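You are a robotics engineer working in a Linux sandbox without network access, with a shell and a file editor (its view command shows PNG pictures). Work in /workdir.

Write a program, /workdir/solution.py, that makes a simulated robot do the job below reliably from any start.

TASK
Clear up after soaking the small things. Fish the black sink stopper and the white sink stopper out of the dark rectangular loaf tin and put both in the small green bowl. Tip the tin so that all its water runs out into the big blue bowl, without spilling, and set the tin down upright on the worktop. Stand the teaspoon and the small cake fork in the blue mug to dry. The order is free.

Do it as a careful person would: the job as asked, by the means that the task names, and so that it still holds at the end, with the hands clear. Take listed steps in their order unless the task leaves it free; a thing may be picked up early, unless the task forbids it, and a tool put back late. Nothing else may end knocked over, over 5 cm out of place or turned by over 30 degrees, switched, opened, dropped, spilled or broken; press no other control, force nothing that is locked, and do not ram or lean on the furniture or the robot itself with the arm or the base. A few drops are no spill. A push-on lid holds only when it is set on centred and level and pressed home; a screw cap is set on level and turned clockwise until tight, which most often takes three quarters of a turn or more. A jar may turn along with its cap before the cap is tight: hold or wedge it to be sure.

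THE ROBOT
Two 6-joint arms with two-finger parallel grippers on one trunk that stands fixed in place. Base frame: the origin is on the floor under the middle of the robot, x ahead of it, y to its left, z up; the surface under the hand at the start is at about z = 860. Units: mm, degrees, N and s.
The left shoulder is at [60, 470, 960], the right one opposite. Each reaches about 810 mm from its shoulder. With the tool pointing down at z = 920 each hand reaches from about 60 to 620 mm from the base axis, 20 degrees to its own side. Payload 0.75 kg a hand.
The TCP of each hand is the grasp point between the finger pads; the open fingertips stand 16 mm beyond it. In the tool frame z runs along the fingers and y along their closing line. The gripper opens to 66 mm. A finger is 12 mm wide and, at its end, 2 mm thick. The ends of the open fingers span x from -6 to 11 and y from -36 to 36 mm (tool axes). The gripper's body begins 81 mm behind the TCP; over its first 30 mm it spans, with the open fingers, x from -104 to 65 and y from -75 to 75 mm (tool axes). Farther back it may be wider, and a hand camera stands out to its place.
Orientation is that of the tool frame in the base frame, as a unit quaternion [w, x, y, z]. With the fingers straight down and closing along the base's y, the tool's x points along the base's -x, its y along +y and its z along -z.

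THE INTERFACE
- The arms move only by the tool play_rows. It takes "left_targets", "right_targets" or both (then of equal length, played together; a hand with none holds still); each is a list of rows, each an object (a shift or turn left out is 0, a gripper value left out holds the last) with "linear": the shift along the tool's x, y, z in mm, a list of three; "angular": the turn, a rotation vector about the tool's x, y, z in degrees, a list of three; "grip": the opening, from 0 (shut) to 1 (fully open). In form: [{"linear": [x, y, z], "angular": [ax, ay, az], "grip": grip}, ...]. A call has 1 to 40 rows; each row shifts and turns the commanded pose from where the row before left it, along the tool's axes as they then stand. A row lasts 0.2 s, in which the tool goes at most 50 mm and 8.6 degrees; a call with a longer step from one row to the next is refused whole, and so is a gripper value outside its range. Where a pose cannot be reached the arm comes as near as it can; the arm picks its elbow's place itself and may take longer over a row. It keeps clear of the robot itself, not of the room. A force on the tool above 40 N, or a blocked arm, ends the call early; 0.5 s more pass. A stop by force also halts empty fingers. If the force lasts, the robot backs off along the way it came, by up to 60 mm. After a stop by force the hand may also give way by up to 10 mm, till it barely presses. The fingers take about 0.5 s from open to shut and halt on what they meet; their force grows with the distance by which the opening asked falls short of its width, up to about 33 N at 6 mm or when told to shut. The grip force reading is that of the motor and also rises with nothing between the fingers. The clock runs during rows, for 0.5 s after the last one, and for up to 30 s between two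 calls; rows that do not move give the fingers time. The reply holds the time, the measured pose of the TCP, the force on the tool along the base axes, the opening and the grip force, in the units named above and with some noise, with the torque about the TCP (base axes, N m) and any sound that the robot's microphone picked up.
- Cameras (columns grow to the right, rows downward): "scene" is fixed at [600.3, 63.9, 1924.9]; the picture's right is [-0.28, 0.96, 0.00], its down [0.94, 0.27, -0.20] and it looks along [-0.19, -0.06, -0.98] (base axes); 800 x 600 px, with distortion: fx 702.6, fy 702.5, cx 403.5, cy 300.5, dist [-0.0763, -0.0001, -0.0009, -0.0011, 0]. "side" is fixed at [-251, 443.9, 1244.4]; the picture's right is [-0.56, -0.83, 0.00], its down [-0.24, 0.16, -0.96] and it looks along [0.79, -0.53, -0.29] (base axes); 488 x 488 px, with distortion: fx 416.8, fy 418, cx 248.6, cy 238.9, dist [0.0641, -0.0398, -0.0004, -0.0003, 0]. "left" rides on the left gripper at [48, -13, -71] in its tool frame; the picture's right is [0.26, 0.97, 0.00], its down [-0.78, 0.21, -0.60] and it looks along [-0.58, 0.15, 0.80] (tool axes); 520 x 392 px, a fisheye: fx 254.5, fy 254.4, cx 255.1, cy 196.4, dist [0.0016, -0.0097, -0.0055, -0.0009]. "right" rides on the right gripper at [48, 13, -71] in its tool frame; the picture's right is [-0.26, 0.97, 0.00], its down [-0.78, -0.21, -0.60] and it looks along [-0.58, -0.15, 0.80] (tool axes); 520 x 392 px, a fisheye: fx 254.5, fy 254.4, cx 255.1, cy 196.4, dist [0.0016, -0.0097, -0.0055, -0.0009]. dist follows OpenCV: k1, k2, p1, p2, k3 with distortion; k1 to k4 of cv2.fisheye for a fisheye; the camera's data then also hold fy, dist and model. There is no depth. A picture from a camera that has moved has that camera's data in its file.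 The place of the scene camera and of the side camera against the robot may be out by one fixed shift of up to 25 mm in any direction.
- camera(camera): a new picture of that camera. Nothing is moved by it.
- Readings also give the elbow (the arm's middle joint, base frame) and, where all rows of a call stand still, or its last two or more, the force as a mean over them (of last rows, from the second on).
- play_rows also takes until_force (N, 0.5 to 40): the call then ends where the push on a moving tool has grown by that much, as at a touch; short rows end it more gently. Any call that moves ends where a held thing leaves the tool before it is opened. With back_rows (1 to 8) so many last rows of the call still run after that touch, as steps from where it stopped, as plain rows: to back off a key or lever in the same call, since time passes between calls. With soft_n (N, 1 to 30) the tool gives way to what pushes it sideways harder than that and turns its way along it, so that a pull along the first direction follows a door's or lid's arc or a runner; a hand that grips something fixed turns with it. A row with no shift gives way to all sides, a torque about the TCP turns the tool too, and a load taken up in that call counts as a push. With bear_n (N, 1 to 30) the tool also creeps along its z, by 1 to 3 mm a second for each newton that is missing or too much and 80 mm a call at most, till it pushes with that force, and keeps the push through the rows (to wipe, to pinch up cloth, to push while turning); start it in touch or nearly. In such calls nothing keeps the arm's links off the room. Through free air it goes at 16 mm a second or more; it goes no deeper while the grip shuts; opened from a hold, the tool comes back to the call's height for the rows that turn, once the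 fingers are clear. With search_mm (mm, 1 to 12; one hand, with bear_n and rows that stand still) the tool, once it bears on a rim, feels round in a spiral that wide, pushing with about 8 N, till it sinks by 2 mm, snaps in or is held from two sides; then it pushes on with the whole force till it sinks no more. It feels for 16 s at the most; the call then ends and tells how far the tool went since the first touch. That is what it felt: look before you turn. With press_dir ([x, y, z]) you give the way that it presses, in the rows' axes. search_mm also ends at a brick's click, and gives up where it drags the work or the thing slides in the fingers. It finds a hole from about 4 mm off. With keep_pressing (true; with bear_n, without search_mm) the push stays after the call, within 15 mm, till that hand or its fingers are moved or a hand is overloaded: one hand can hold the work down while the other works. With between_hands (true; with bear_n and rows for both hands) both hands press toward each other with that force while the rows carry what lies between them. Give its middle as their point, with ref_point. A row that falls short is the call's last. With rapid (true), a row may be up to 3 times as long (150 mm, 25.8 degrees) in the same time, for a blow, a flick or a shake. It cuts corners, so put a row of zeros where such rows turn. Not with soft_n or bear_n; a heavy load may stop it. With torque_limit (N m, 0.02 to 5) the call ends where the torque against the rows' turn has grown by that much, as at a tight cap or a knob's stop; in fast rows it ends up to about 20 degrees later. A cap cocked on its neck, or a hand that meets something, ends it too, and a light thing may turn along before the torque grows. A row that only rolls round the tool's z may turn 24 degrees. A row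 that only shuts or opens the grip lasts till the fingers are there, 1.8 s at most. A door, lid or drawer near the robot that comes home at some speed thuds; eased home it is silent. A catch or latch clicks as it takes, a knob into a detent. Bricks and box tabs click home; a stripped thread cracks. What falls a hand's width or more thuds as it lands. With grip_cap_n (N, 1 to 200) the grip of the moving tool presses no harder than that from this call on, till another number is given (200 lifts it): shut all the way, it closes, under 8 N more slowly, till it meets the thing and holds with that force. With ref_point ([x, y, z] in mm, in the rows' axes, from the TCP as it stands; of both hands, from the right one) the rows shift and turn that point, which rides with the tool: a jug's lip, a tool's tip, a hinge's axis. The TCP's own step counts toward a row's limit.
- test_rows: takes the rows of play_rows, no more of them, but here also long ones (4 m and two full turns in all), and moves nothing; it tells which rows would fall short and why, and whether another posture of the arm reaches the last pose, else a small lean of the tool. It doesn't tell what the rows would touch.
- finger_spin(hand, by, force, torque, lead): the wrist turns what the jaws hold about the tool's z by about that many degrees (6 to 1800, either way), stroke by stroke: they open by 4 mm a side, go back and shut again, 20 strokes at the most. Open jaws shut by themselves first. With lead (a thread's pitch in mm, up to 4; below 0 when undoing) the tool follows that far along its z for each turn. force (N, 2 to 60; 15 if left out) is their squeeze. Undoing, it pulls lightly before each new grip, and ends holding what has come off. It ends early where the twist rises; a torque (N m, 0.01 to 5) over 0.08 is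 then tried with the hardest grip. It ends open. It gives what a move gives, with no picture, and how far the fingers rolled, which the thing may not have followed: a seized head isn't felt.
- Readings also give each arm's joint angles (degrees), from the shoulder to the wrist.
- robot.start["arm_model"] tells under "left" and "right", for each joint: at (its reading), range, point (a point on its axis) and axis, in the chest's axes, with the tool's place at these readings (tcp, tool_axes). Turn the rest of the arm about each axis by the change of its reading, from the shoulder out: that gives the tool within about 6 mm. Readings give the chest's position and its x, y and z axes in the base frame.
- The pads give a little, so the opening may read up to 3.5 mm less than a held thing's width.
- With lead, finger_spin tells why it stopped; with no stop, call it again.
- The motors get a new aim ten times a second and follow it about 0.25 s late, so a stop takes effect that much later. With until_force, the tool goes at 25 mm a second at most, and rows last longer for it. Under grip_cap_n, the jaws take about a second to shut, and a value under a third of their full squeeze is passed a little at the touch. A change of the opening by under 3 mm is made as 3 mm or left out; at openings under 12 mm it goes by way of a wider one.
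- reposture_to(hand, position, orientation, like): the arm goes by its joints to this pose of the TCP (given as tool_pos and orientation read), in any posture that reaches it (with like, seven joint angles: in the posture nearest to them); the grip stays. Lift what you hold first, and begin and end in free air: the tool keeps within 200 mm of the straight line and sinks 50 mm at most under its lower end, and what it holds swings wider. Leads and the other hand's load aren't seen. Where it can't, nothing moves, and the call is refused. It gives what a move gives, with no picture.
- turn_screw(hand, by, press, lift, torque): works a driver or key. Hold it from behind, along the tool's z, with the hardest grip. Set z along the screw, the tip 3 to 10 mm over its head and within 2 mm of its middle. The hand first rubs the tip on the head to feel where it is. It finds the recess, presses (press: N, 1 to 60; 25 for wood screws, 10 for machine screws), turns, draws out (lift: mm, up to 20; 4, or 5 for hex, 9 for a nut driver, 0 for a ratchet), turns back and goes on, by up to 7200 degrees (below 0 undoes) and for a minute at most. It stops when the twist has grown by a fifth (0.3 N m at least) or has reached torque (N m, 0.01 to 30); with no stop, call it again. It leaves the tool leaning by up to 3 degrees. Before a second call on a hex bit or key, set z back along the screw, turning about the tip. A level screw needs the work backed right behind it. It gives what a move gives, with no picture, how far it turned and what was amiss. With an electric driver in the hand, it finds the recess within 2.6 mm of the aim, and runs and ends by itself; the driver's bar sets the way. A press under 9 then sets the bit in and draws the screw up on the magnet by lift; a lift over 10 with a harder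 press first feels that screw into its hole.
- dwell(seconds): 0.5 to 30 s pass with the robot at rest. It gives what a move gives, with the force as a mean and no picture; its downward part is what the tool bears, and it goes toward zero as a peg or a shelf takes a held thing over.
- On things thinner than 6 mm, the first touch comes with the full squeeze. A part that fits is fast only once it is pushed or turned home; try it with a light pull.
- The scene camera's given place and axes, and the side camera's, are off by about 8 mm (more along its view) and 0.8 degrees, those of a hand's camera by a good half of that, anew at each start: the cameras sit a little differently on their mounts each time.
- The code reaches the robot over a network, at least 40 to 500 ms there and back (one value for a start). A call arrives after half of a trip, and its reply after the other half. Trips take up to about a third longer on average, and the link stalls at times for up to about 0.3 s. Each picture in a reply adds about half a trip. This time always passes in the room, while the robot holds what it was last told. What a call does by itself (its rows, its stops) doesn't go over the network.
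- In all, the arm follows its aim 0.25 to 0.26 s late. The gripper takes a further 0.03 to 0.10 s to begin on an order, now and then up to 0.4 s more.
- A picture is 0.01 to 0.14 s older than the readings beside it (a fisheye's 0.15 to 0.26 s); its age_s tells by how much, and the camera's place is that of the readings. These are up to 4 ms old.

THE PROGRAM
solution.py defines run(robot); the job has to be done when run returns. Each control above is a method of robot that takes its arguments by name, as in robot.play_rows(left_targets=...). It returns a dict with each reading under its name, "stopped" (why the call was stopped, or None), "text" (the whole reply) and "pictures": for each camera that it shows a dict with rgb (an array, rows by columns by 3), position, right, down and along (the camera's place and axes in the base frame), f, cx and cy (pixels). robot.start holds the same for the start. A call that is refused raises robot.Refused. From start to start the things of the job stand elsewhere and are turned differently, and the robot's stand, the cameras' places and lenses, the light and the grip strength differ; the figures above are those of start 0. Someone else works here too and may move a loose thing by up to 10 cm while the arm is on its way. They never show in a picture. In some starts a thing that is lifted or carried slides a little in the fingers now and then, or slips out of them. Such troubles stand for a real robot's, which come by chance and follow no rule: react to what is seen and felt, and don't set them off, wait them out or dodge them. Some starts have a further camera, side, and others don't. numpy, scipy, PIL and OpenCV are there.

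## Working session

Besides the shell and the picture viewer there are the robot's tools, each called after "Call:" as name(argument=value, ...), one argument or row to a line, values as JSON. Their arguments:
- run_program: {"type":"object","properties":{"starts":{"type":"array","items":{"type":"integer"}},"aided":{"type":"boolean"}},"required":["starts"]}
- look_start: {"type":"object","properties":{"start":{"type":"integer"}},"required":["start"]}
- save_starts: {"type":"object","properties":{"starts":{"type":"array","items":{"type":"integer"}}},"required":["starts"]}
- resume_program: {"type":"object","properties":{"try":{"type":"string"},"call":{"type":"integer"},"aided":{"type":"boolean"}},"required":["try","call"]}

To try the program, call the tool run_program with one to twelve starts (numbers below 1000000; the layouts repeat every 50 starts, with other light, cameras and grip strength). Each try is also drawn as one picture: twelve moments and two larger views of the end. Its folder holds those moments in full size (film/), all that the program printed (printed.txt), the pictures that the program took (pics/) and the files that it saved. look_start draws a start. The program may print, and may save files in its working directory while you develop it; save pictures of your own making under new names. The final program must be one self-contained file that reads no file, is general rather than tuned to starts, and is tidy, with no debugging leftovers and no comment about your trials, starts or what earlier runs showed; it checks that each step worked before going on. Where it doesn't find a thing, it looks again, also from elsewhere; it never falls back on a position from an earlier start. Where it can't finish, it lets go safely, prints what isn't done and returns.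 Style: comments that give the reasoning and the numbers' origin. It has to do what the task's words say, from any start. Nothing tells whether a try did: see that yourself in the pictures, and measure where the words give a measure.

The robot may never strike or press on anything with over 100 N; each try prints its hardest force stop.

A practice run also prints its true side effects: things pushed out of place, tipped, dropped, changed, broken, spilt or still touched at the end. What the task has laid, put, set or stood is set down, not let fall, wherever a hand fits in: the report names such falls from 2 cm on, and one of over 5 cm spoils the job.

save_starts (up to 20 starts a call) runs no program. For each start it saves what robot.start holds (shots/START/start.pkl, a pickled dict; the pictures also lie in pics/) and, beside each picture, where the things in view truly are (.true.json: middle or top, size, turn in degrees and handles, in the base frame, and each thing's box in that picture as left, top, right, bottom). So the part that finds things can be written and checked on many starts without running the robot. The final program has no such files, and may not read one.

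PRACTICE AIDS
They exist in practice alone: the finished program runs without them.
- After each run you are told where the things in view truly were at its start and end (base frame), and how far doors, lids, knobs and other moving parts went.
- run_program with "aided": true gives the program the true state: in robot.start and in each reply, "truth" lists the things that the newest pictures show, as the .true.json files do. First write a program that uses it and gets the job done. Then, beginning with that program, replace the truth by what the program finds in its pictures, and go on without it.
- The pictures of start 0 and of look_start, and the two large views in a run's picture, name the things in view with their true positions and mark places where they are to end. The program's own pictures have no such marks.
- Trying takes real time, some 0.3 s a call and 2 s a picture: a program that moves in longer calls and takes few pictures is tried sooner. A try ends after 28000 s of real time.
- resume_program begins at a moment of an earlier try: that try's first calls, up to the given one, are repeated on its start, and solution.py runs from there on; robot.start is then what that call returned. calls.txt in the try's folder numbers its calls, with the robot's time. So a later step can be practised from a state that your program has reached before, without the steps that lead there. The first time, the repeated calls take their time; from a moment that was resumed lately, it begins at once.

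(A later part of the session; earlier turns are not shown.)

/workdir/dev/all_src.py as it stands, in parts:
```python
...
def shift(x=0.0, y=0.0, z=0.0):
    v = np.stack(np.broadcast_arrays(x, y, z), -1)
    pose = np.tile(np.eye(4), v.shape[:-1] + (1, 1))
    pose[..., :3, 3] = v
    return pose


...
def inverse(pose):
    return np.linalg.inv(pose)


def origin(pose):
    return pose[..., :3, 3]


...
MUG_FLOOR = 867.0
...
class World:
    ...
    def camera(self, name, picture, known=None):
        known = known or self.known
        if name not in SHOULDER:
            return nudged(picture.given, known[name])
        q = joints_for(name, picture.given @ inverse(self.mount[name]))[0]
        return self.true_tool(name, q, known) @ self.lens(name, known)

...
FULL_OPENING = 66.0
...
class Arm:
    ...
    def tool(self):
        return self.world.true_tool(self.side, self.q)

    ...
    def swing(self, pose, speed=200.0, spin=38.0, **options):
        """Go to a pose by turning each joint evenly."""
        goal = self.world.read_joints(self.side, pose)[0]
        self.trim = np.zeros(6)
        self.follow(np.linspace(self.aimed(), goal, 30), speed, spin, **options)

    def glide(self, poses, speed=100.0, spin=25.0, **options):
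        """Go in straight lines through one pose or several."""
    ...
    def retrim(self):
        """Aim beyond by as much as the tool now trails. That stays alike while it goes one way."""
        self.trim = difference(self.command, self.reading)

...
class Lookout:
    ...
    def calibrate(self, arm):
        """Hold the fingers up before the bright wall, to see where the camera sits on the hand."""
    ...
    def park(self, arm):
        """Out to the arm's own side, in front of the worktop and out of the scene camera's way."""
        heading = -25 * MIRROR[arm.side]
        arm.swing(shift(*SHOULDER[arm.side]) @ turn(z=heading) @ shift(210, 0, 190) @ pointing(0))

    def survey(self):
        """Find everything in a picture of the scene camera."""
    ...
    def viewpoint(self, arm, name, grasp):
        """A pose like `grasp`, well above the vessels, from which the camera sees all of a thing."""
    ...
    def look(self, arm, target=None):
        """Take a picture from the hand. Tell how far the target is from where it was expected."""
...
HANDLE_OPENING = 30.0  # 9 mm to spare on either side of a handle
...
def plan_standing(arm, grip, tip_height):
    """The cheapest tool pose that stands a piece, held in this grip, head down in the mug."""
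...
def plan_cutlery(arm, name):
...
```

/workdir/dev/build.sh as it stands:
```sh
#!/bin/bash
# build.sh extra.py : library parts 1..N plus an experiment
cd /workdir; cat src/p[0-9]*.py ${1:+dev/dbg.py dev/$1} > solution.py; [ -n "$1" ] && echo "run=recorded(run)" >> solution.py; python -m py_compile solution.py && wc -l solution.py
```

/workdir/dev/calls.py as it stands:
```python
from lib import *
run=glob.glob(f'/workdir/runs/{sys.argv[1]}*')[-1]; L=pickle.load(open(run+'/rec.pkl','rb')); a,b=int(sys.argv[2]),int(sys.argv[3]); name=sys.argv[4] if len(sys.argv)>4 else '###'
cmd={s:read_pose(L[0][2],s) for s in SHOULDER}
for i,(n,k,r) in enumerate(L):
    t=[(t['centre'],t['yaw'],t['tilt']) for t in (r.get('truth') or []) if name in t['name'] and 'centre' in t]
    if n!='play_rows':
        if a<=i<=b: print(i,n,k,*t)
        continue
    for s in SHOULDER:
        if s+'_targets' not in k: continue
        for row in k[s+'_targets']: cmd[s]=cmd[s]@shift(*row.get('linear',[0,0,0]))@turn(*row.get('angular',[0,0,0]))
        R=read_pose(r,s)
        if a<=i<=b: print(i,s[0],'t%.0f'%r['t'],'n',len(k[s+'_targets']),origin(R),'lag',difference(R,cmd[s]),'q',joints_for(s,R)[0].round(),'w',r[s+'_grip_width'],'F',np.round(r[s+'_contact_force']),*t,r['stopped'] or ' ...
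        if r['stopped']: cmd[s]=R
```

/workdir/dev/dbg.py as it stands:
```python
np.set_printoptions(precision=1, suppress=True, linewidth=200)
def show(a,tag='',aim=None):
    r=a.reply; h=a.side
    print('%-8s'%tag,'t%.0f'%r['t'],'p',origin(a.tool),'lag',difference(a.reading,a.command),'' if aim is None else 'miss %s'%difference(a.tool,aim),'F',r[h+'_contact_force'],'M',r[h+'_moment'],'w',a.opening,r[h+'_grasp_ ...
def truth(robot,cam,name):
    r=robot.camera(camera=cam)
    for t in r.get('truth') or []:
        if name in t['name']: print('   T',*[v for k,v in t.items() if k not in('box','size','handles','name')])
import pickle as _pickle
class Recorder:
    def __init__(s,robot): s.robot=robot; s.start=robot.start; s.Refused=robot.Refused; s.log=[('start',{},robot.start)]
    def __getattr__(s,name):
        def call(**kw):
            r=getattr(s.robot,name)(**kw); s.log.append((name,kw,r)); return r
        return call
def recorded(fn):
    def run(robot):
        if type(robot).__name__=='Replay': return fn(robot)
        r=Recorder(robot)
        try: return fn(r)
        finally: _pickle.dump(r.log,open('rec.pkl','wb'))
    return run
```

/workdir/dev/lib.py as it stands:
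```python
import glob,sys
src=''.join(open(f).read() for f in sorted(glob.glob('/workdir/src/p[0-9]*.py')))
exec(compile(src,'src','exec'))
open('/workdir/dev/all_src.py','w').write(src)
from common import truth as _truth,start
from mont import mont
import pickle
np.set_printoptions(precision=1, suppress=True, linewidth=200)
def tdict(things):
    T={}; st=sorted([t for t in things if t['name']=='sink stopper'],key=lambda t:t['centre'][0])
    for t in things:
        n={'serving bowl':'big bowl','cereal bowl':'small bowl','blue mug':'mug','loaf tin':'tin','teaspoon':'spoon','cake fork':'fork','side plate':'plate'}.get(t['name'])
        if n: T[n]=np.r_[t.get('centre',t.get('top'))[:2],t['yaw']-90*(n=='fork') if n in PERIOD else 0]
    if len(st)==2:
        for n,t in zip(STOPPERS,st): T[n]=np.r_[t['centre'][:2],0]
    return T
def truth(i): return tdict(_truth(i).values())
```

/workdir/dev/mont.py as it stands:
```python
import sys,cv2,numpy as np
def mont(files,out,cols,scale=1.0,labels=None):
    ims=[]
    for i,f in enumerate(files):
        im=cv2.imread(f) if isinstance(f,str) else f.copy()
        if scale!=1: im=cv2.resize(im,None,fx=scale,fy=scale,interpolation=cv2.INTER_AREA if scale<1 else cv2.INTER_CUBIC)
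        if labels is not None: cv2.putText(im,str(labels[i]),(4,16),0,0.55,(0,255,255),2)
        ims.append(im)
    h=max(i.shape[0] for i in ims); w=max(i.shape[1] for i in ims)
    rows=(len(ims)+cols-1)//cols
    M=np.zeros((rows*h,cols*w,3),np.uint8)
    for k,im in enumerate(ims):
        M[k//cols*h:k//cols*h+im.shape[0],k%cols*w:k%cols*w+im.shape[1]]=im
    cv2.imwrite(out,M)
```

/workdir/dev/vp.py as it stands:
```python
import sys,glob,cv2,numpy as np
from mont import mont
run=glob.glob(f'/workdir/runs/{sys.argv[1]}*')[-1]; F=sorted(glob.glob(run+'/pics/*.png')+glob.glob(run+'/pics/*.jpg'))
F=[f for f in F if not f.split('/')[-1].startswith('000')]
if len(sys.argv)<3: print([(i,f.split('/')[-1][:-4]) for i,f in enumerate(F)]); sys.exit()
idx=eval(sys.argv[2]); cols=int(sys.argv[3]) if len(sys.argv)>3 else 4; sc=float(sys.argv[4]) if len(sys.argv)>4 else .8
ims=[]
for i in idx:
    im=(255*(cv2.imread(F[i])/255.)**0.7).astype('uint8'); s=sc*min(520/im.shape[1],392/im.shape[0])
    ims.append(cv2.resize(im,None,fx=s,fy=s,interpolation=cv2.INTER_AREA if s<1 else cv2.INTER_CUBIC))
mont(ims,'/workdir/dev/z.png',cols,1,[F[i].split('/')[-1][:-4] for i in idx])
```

```bash
cd /workdir; cat > dev/e5.py <<'E'
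def tr(robot,name,cams=('scene','right')):
    for cam in cams:
        t=[t for t in robot.camera(camera=cam).get('truth') or [] if name in t['name']]
        if t: print('   T',t[0]['centre'],t[0]['yaw'],t[0]['tilt']); return
def stand(K,name,tip):
    world,arm=K.world,K.arms['right']; robot=K.robot
    cost,grip=plan_cutlery(arm,name)
    arm.swing(K.viewpoint(arm,name,world[name]@grip),rest=1,opening=FULL_OPENING)
    d=[K.look(arm,name)]
    for k in range(5):
        cost,grip=plan_cutlery(arm,name); grasp=world[name]@grip
        arm.retrim()
        arm.glide(shift(z=60)@grasp,rest=3,opening=FULL_OPENING)
        d.append(K.look(arm,name))
        if d[-1]<4: break
    print(name,np.round(d,1),arm.note2,world.known[name]); tr(robot,name,['right'])
    grasp=world[name]@grip
    arm.retrim(); arm.glide(shift(z=15)@grasp,speed=50,opening=HANDLE_OPENING); show(arm,'15',shift(z=15)@grasp)
    arm.retrim(); arm.glide(shift(z=-8)@grasp,speed=25); show(arm,'down',grasp)
    arm.grip(0); show(arm,'shut',grasp); tr(robot,name,['right'])
    K.away.add(name)
    arm.glide(shift(z=170)@grasp); print('up w',arm.opening); tr(robot,name,['right'])
    cost,rel=plan_standing(arm,grip,MUG_FLOOR+tip)
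    arm.swing(shift(z=120)@rel,rest=1)
    try: print('mug',K.look(arm,'mug'),arm.note)
    except Setback as e: print(e)
    print('  want',origin(arm.tool@inverse(grip)@shift(z=865))); tr(robot,name,['scene'])
    cost,rel=plan_standing(arm,grip,MUG_FLOOR+tip)
    for z in (90,30,0):
        arm.retrim(); arm.glide(shift(z=z)@rel,speed=40)
    show(arm,'in',rel); tr(robot,name,['right','scene'])
    arm.grip(HANDLE_OPENING); arm.glide([rel@shift(z=-40),shift(z=100)@rel@shift(z=-60)])
    tr(robot,name,['right']); K.park(arm); tr(robot,name,['scene'])
def run(robot):
    K=Lookout(robot); W=K.world
    for arm in K.arms.values(): K.calibrate(arm); K.park(arm)
    K.survey()
    stand(K,'spoon',8); stand(K,'fork',18)
E
dev/build.sh e5.py
```

```text
1075 solution.py
```

Call:
run_program(
  starts=[0],
  aided=true,
)

```text
start 0: the program ran to its end; ended at 110 s after 53 calls; force stops 0; side effects: none; picture: runs/015_start0/film.png
truly, at the start (base frame, mm): sink stopper middle [480.0, 330.0, 877.0], turned -90.0 degrees; cereal bowl middle [364.0, 133.0, 894.0], turned 78.0 degrees; sink stopper middle [580.0, 330.0, 877.0], turned -90.0 degrees; loaf tin middle [530.0, 330.0, 895.0], turned 0.0 degrees; serving bowl middle [595.0, 120.0, 910.0], turned -90.0 degrees; dark worktop top [660.0, 100.0, 860.0], turned -90.0 degrees; teaspoon middle [420.0, -183.0, 867.0], turned -72.0 degrees; blue mug top [550.0, -60.0, 867.0], turned 0.0 degrees; cake fork middle [490.0, -289.0, 863.0], turned 0.0 degrees; tumbler middle [430.0, -650.0, 906.0], turned -90.0 degrees
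truly, at the end (base frame, mm): sink stopper middle [480.0, 330.0, 877.0], turned -90.0 degrees; cereal bowl middle [364.0, 133.0, 894.0], turned 78.0 degrees; sink stopper middle [580.0, 330.0, 877.0], turned -90.0 degrees; loaf tin middle [530.0, 330.0, 895.0], turned 0.0 degrees; serving bowl middle [595.0, 120.0, 910.0], turned -90.0 degrees; dark worktop top [660.0, 100.0, 860.0], turned -90.0 degrees; teaspoon middle [569.0, -63.0, 929.0], turned -179.0 degrees; blue mug top [550.0, -60.0, 867.0], turned 0.0 degrees; cake fork middle [527.0, -229.0, 863.0], turned 9.0 degrees; tumbler middle [430.0, -650.0, 906.0], turned -90.0 degrees; kitchen scale middle [610.0, -630.0, 869.0], turned -90.0 degrees
truly, parts that move: kitchen scale tare button slides from 0 (shut) to 2 (open) mm: -0 at the start, -0 to -0 on the way, -0 at the end; kettle switch turns from 0 (shut) to 14 (open) degrees: 0 at the start, 0 to 0 on the way, 0 at the end; right base cupboard door turns from 0 (shut) to 108 (open) degrees: 0 at the start, 0 to 0 on the way, 0 at the end; kettle lid turns from 0 (shut) to 82 (open) degrees: -0 at the start, -0 to -0 on the way, -0 at the end; top drawer slides from 0 (shut) to 595 (open) mm: 0 at the start, 0 to 0 on the way, 0 at the end
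spoon [2.9 2.1] (np.float64(0.0), np.int64(0)) [ 415.5 -181.2  287.2]
   T [420.0, -183.0, 867.0] -72.0 0
15       t30 p [ 403.4 -145.   897.4] lag [ 0.3 -1.2  2.3 -0.2 -0.  -0.3] miss [-0.6 -1.1  6.4  0.6 -0.4 -0.3] F [0.3, 1.1, 5.7] M [-0.2, 0.32, -0.06] w 30.0 0.1
down     t32 p [ 405.6 -143.   872. ] lag [ 1.9 -0.5  6.3  0.2 -0.3 -0.3] miss [ 1.6  0.9 -4.   0.4 -0.2 -0. ] F [5.4, 3.0, 12.6] M [-0.26, 0.3, -0.07] w 29.6 0.1
shut     t34 p [ 406.3 -142.5  872.2] lag [ 2.6  0.1  6.5  0.4 -0.7 -0.3] miss [ 2.4  1.5 -3.8  0.5 -0.6 -0. ] F [4.7, 3.9, 11.3] M [-0.24, 0.42, -0.03] w 7.2 32.9
   T [425.0, -182.0, 867.0] -72.0 14
up w 7.2
   T [424.0, -182.0, 1022.0] -71.0 11
the mug isn't where it was
  want [ 553.8  -62.3 1057.6]
   T [559.0, -68.0, 1063.0] -178.0 73
in       t53 p [552.3 -57.8 984.4] lag [ 1.3 -0.8  1.2 -0.5  0.  -0.3] miss [ 0.2 -0.1  1.3 -0.   0.1  0. ] F [1.8, 2.4, 4.3] M [0.02, 0.14, 0.02] w 7.2 33.2
   T [558.0, -63.0, 948.0] -178.0 74
   T [569.0, -63.0, 929.0] -179.0 65
   T [569.0, -63.0, 929.0] -179.0 65
fork [2.1 1.6] (np.float64(0.0), np.int64(0)) [ 484.1 -287.1  270. ]
   T [490.0, -289.0, 863.0] 0.0 89
15       t75 p [ 483.9 -248.3  889.7] lag [ 1.3 -1.5  4.2 -0.2 -0.2 -0.3] miss [-0.2 -0.1 -1.3  0.2 -0.3 -0.4] F [3.5, 1.6, 5.6] M [-0.07, 0.43, -0.04] w 30.0 0.1
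down     t77 p [ 484.9 -248.3  874. ] lag [ 2.2 -1.7 10.3 -0.  -0.5 -0.3] miss [ 0.8 -0.1 -2.   0.1 -0.2  0. ] F [6.5, 2.9, 17.9] M [-0.34, 0.53, -0.01] w 28.9 0.1
shut     t79 p [ 485.  -248.1  874.1] lag [ 2.3 -1.5 10.4  0.  -0.6 -0.2] miss [ 0.9  0.1 -1.9  0.2 -0.3  0.2] F [0.5, -0.5, 13.8] M [-0.17, 0.37, -0.09] w 0.0 25.9
   T [527.0, -229.0, 863.0] 9.0 89
up w 0.0
   T [527.0, -229.0, 863.0] 9.0 89
the mug isn't where it was
  want [ 552.2  -60.1 1070.2]
   T [527.0, -229.0, 863.0] 9.0 89
in       t99 p [550.8 -57.9 993. ] lag [ 1.4 -0.7  0.9 -0.5  0.1 -0.7] miss [-0.1  0.6 -0.2 -0.2  0.  -0. ] F [1.3, 3.7, 5.1] M [-0.05, 0.01, -0.47] w 0.0 25.9
   T [527.0, -229.0, 863.0] 9.0 89
   T [527.0, -229.0, 863.0] 9.0 89
   T [527.0, -229.0, 863.0] 9.0 89
```

```bash
cd /workdir/dev; python vp.py 015; python vp.py 015 "[3,4,6,7,8,10,11,13,14,15,16,17]" 4 .75; python calls.py 015 28 45 fork
```

```text
[(0, '002_left'), (1, '006_right'), (2, '009_scene'), (3, '012_right'), (4, '014_right'), (5, '015_right'), (6, '020_right'), (7, '023_right'), (8, '026_right'), (9, '027_scene'), (10, '032_right'), (11, '035_right'), (12, '038_scene'), (13, '040_right'), (14, '043_right'), (15, '044_right'), (16, '049_right'), (17, '051_right'), (18, '054_right'), (19, '055_scene'), (20, '060_right'), (21, '064_right'), (22, '067_scene')]
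28 camera {'camera': 'right'} ([490.0, -289.0, 863.0], 0.0, 89)
29 r t64 n 30 [ 258.1 -565.2 1149.4] lag [ 3.8 -1.8 -1.7  0.2  0.1  0.4] q [-25. -25.  97.  -1. 106.   1.] w 30.0 F [10. -4.  8.] ([490.0, -289.0, 863.0], 0.0, 89) 
30 camera {'camera': 'scene'} ([490.0, -289.0, 863.0], 0.0, 89)
31 r t68 n 15 [ 489.1 -257.1 1045.3] lag [-1.5 -1.6 -0.6 -0.5  0.5  0.2] q [ 27.  24.  60.  -1.  95. 118.] w 66.1 F [-18. -10.  -8.] ([490.0, -289.0, 863.0], 0.0, 89) 
32 camera {'camera': 'right'} ([490.0, -289.0, 863.0], 0.0, 89)
33 r t72 n 12 [ 494.7 -245.5  943.5] lag [ 1.4 -1.6  5.1 -0.4  0.1  0. ] q [ 28.  26.  75.  -1.  76. 120.] w 66.1 F [2. 0. 6.] ([490.0, -289.0, 863.0], 0.0, 89) 
34 camera {'camera': 'right'} ([490.0, -289.0, 863.0], 0.0, 89)
35 camera {'camera': 'right'} ([490.0, -289.0, 863.0], 0.0, 89)
36 r t75 n 9 [ 490.9 -245.2  890.8] lag [ 1.3 -1.5  4.2 -0.2 -0.2 -0.3] q [ 28.  28.  82.  -1.  67. 120.] w 30.0 F [4. 2. 6.] ([527.0, -229.0, 863.0], 9.0, 89) 
37 r t77 n 8 [ 492.  -245.1  875.1] lag [ 2.2 -1.7 10.3 -0.  -0.5 -0.3] q [ 28.  30.  83.  -1.  64. 119.] w 28.9 F [ 6.  3. 18.] ([527.0, -229.0, 863.0], 9.0, 89) 
38 r t79 n 2 [ 492.1 -244.9  875.2] lag [ 2.3 -1.5 10.4  0.  -0.6 -0.2] q [ 28.  30.  83.  -1.  64. 119.] w 0.0 F [ 0. -0. 14.] ([527.0, -229.0, 863.0], 9.0, 89) 
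39 camera {'camera': 'right'} ([527.0, -229.0, 863.0], 9.0, 89)
40 r t82 n 12 [ 490.8 -244.2 1028.7] lag [  1.9   0.1 -14.3  -1.2   1.6   0.2] q [ 28.  26.  59.  -1.  95. 119.] w 0.0 F [-5. -3. -8.] ([527.0, -229.0, 863.0], 9.0, 89) 
41 camera {'camera': 'right'} ([527.0, -229.0, 863.0], 9.0, 89)
42 r t91 n 40 [ 549.5  -50.1 1117.7] lag [ 1.4 -0.8 -1.4 -0.1  0.3 -0.6] q [ 54.  32.  62. -75.  53. -94.] w 0.0 F [-3. -2.  3.] ([527.0, -229.0, 863.0], 9.0, 89) 
43 camera {'camera': 'right'} ([527.0, -229.0, 863.0], 9.0, 89)
44 camera {'camera': 'scene'} ([527.0, -229.0, 863.0], 9.0, 89)
45 r t94 n 7 [ 548.6  -48.2 1092.2] lag [ 1.9 -1.   1.6 -0.1 -0.1 -0.6] q [ 55.  32.  66. -80.  51. -88.] w 0.0 F [1. 2. 6.] ([527.0, -229.0, 863.0], 9.0, 89) 
```

View /workdir/dev/z.png

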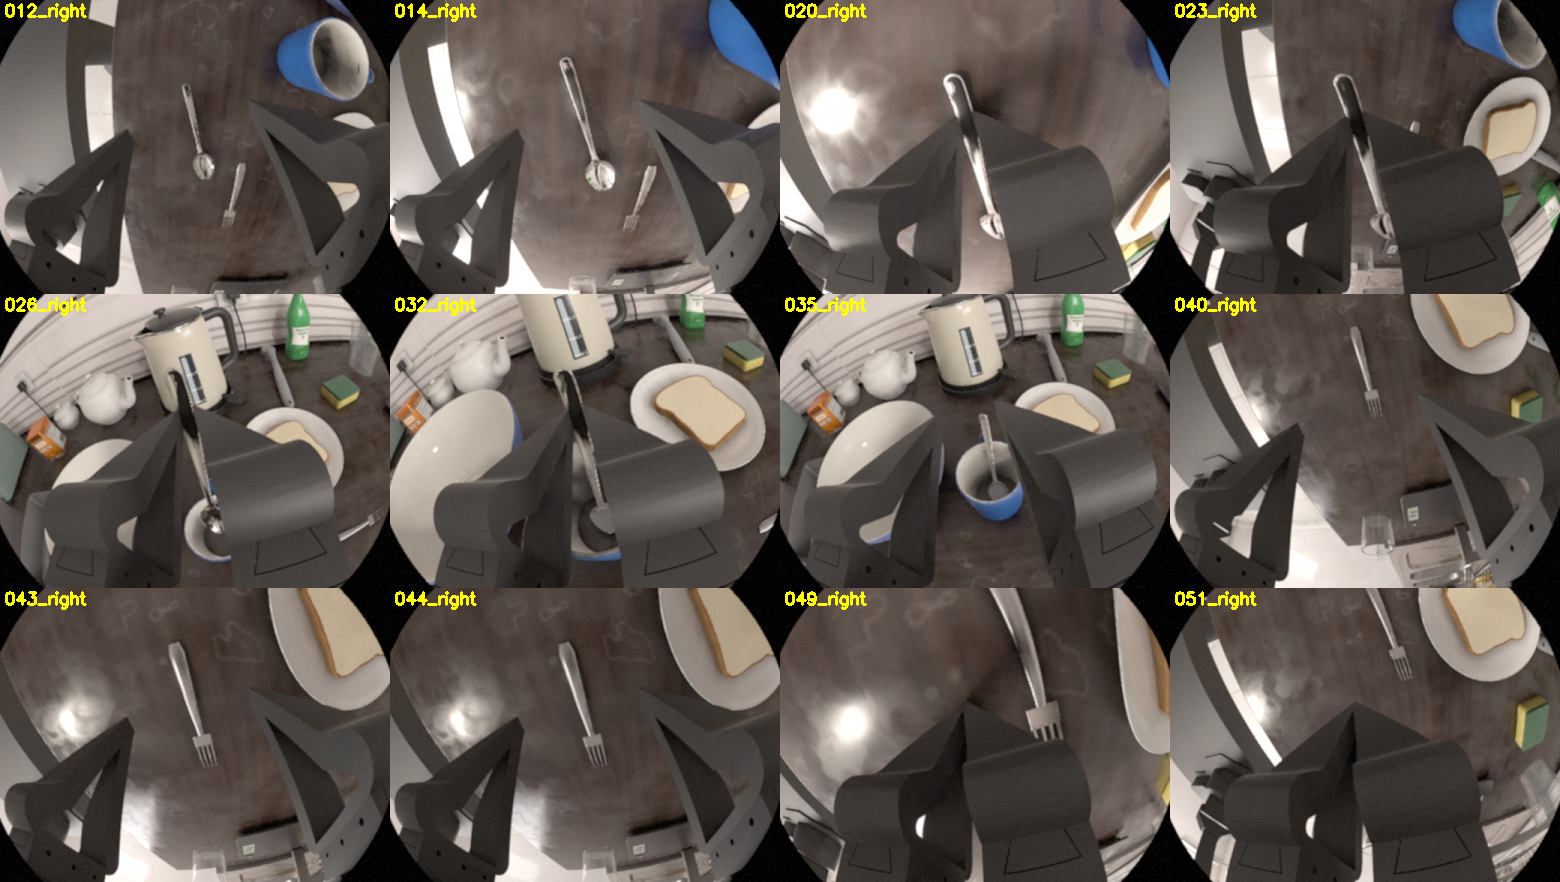

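```bash
cd /workdir/dev; python - <<'E'
import cv2,glob,numpy as np
from mont import mont
F=['009_scene','027_scene','038_scene','055_scene']
ims=[cv2.resize((255*(cv2.imread(glob.glob(f'/workdir/runs/015_start0/pics/{f}.*g')[0])/255.)**.7).astype('uint8')[300:480,250:430],None,fx=2,fy=2,interpolation=cv2.INTER_CUBIC) for f in F]
mont(ims,'z.png',4,1,F)
E
```

```text
(no output)
```

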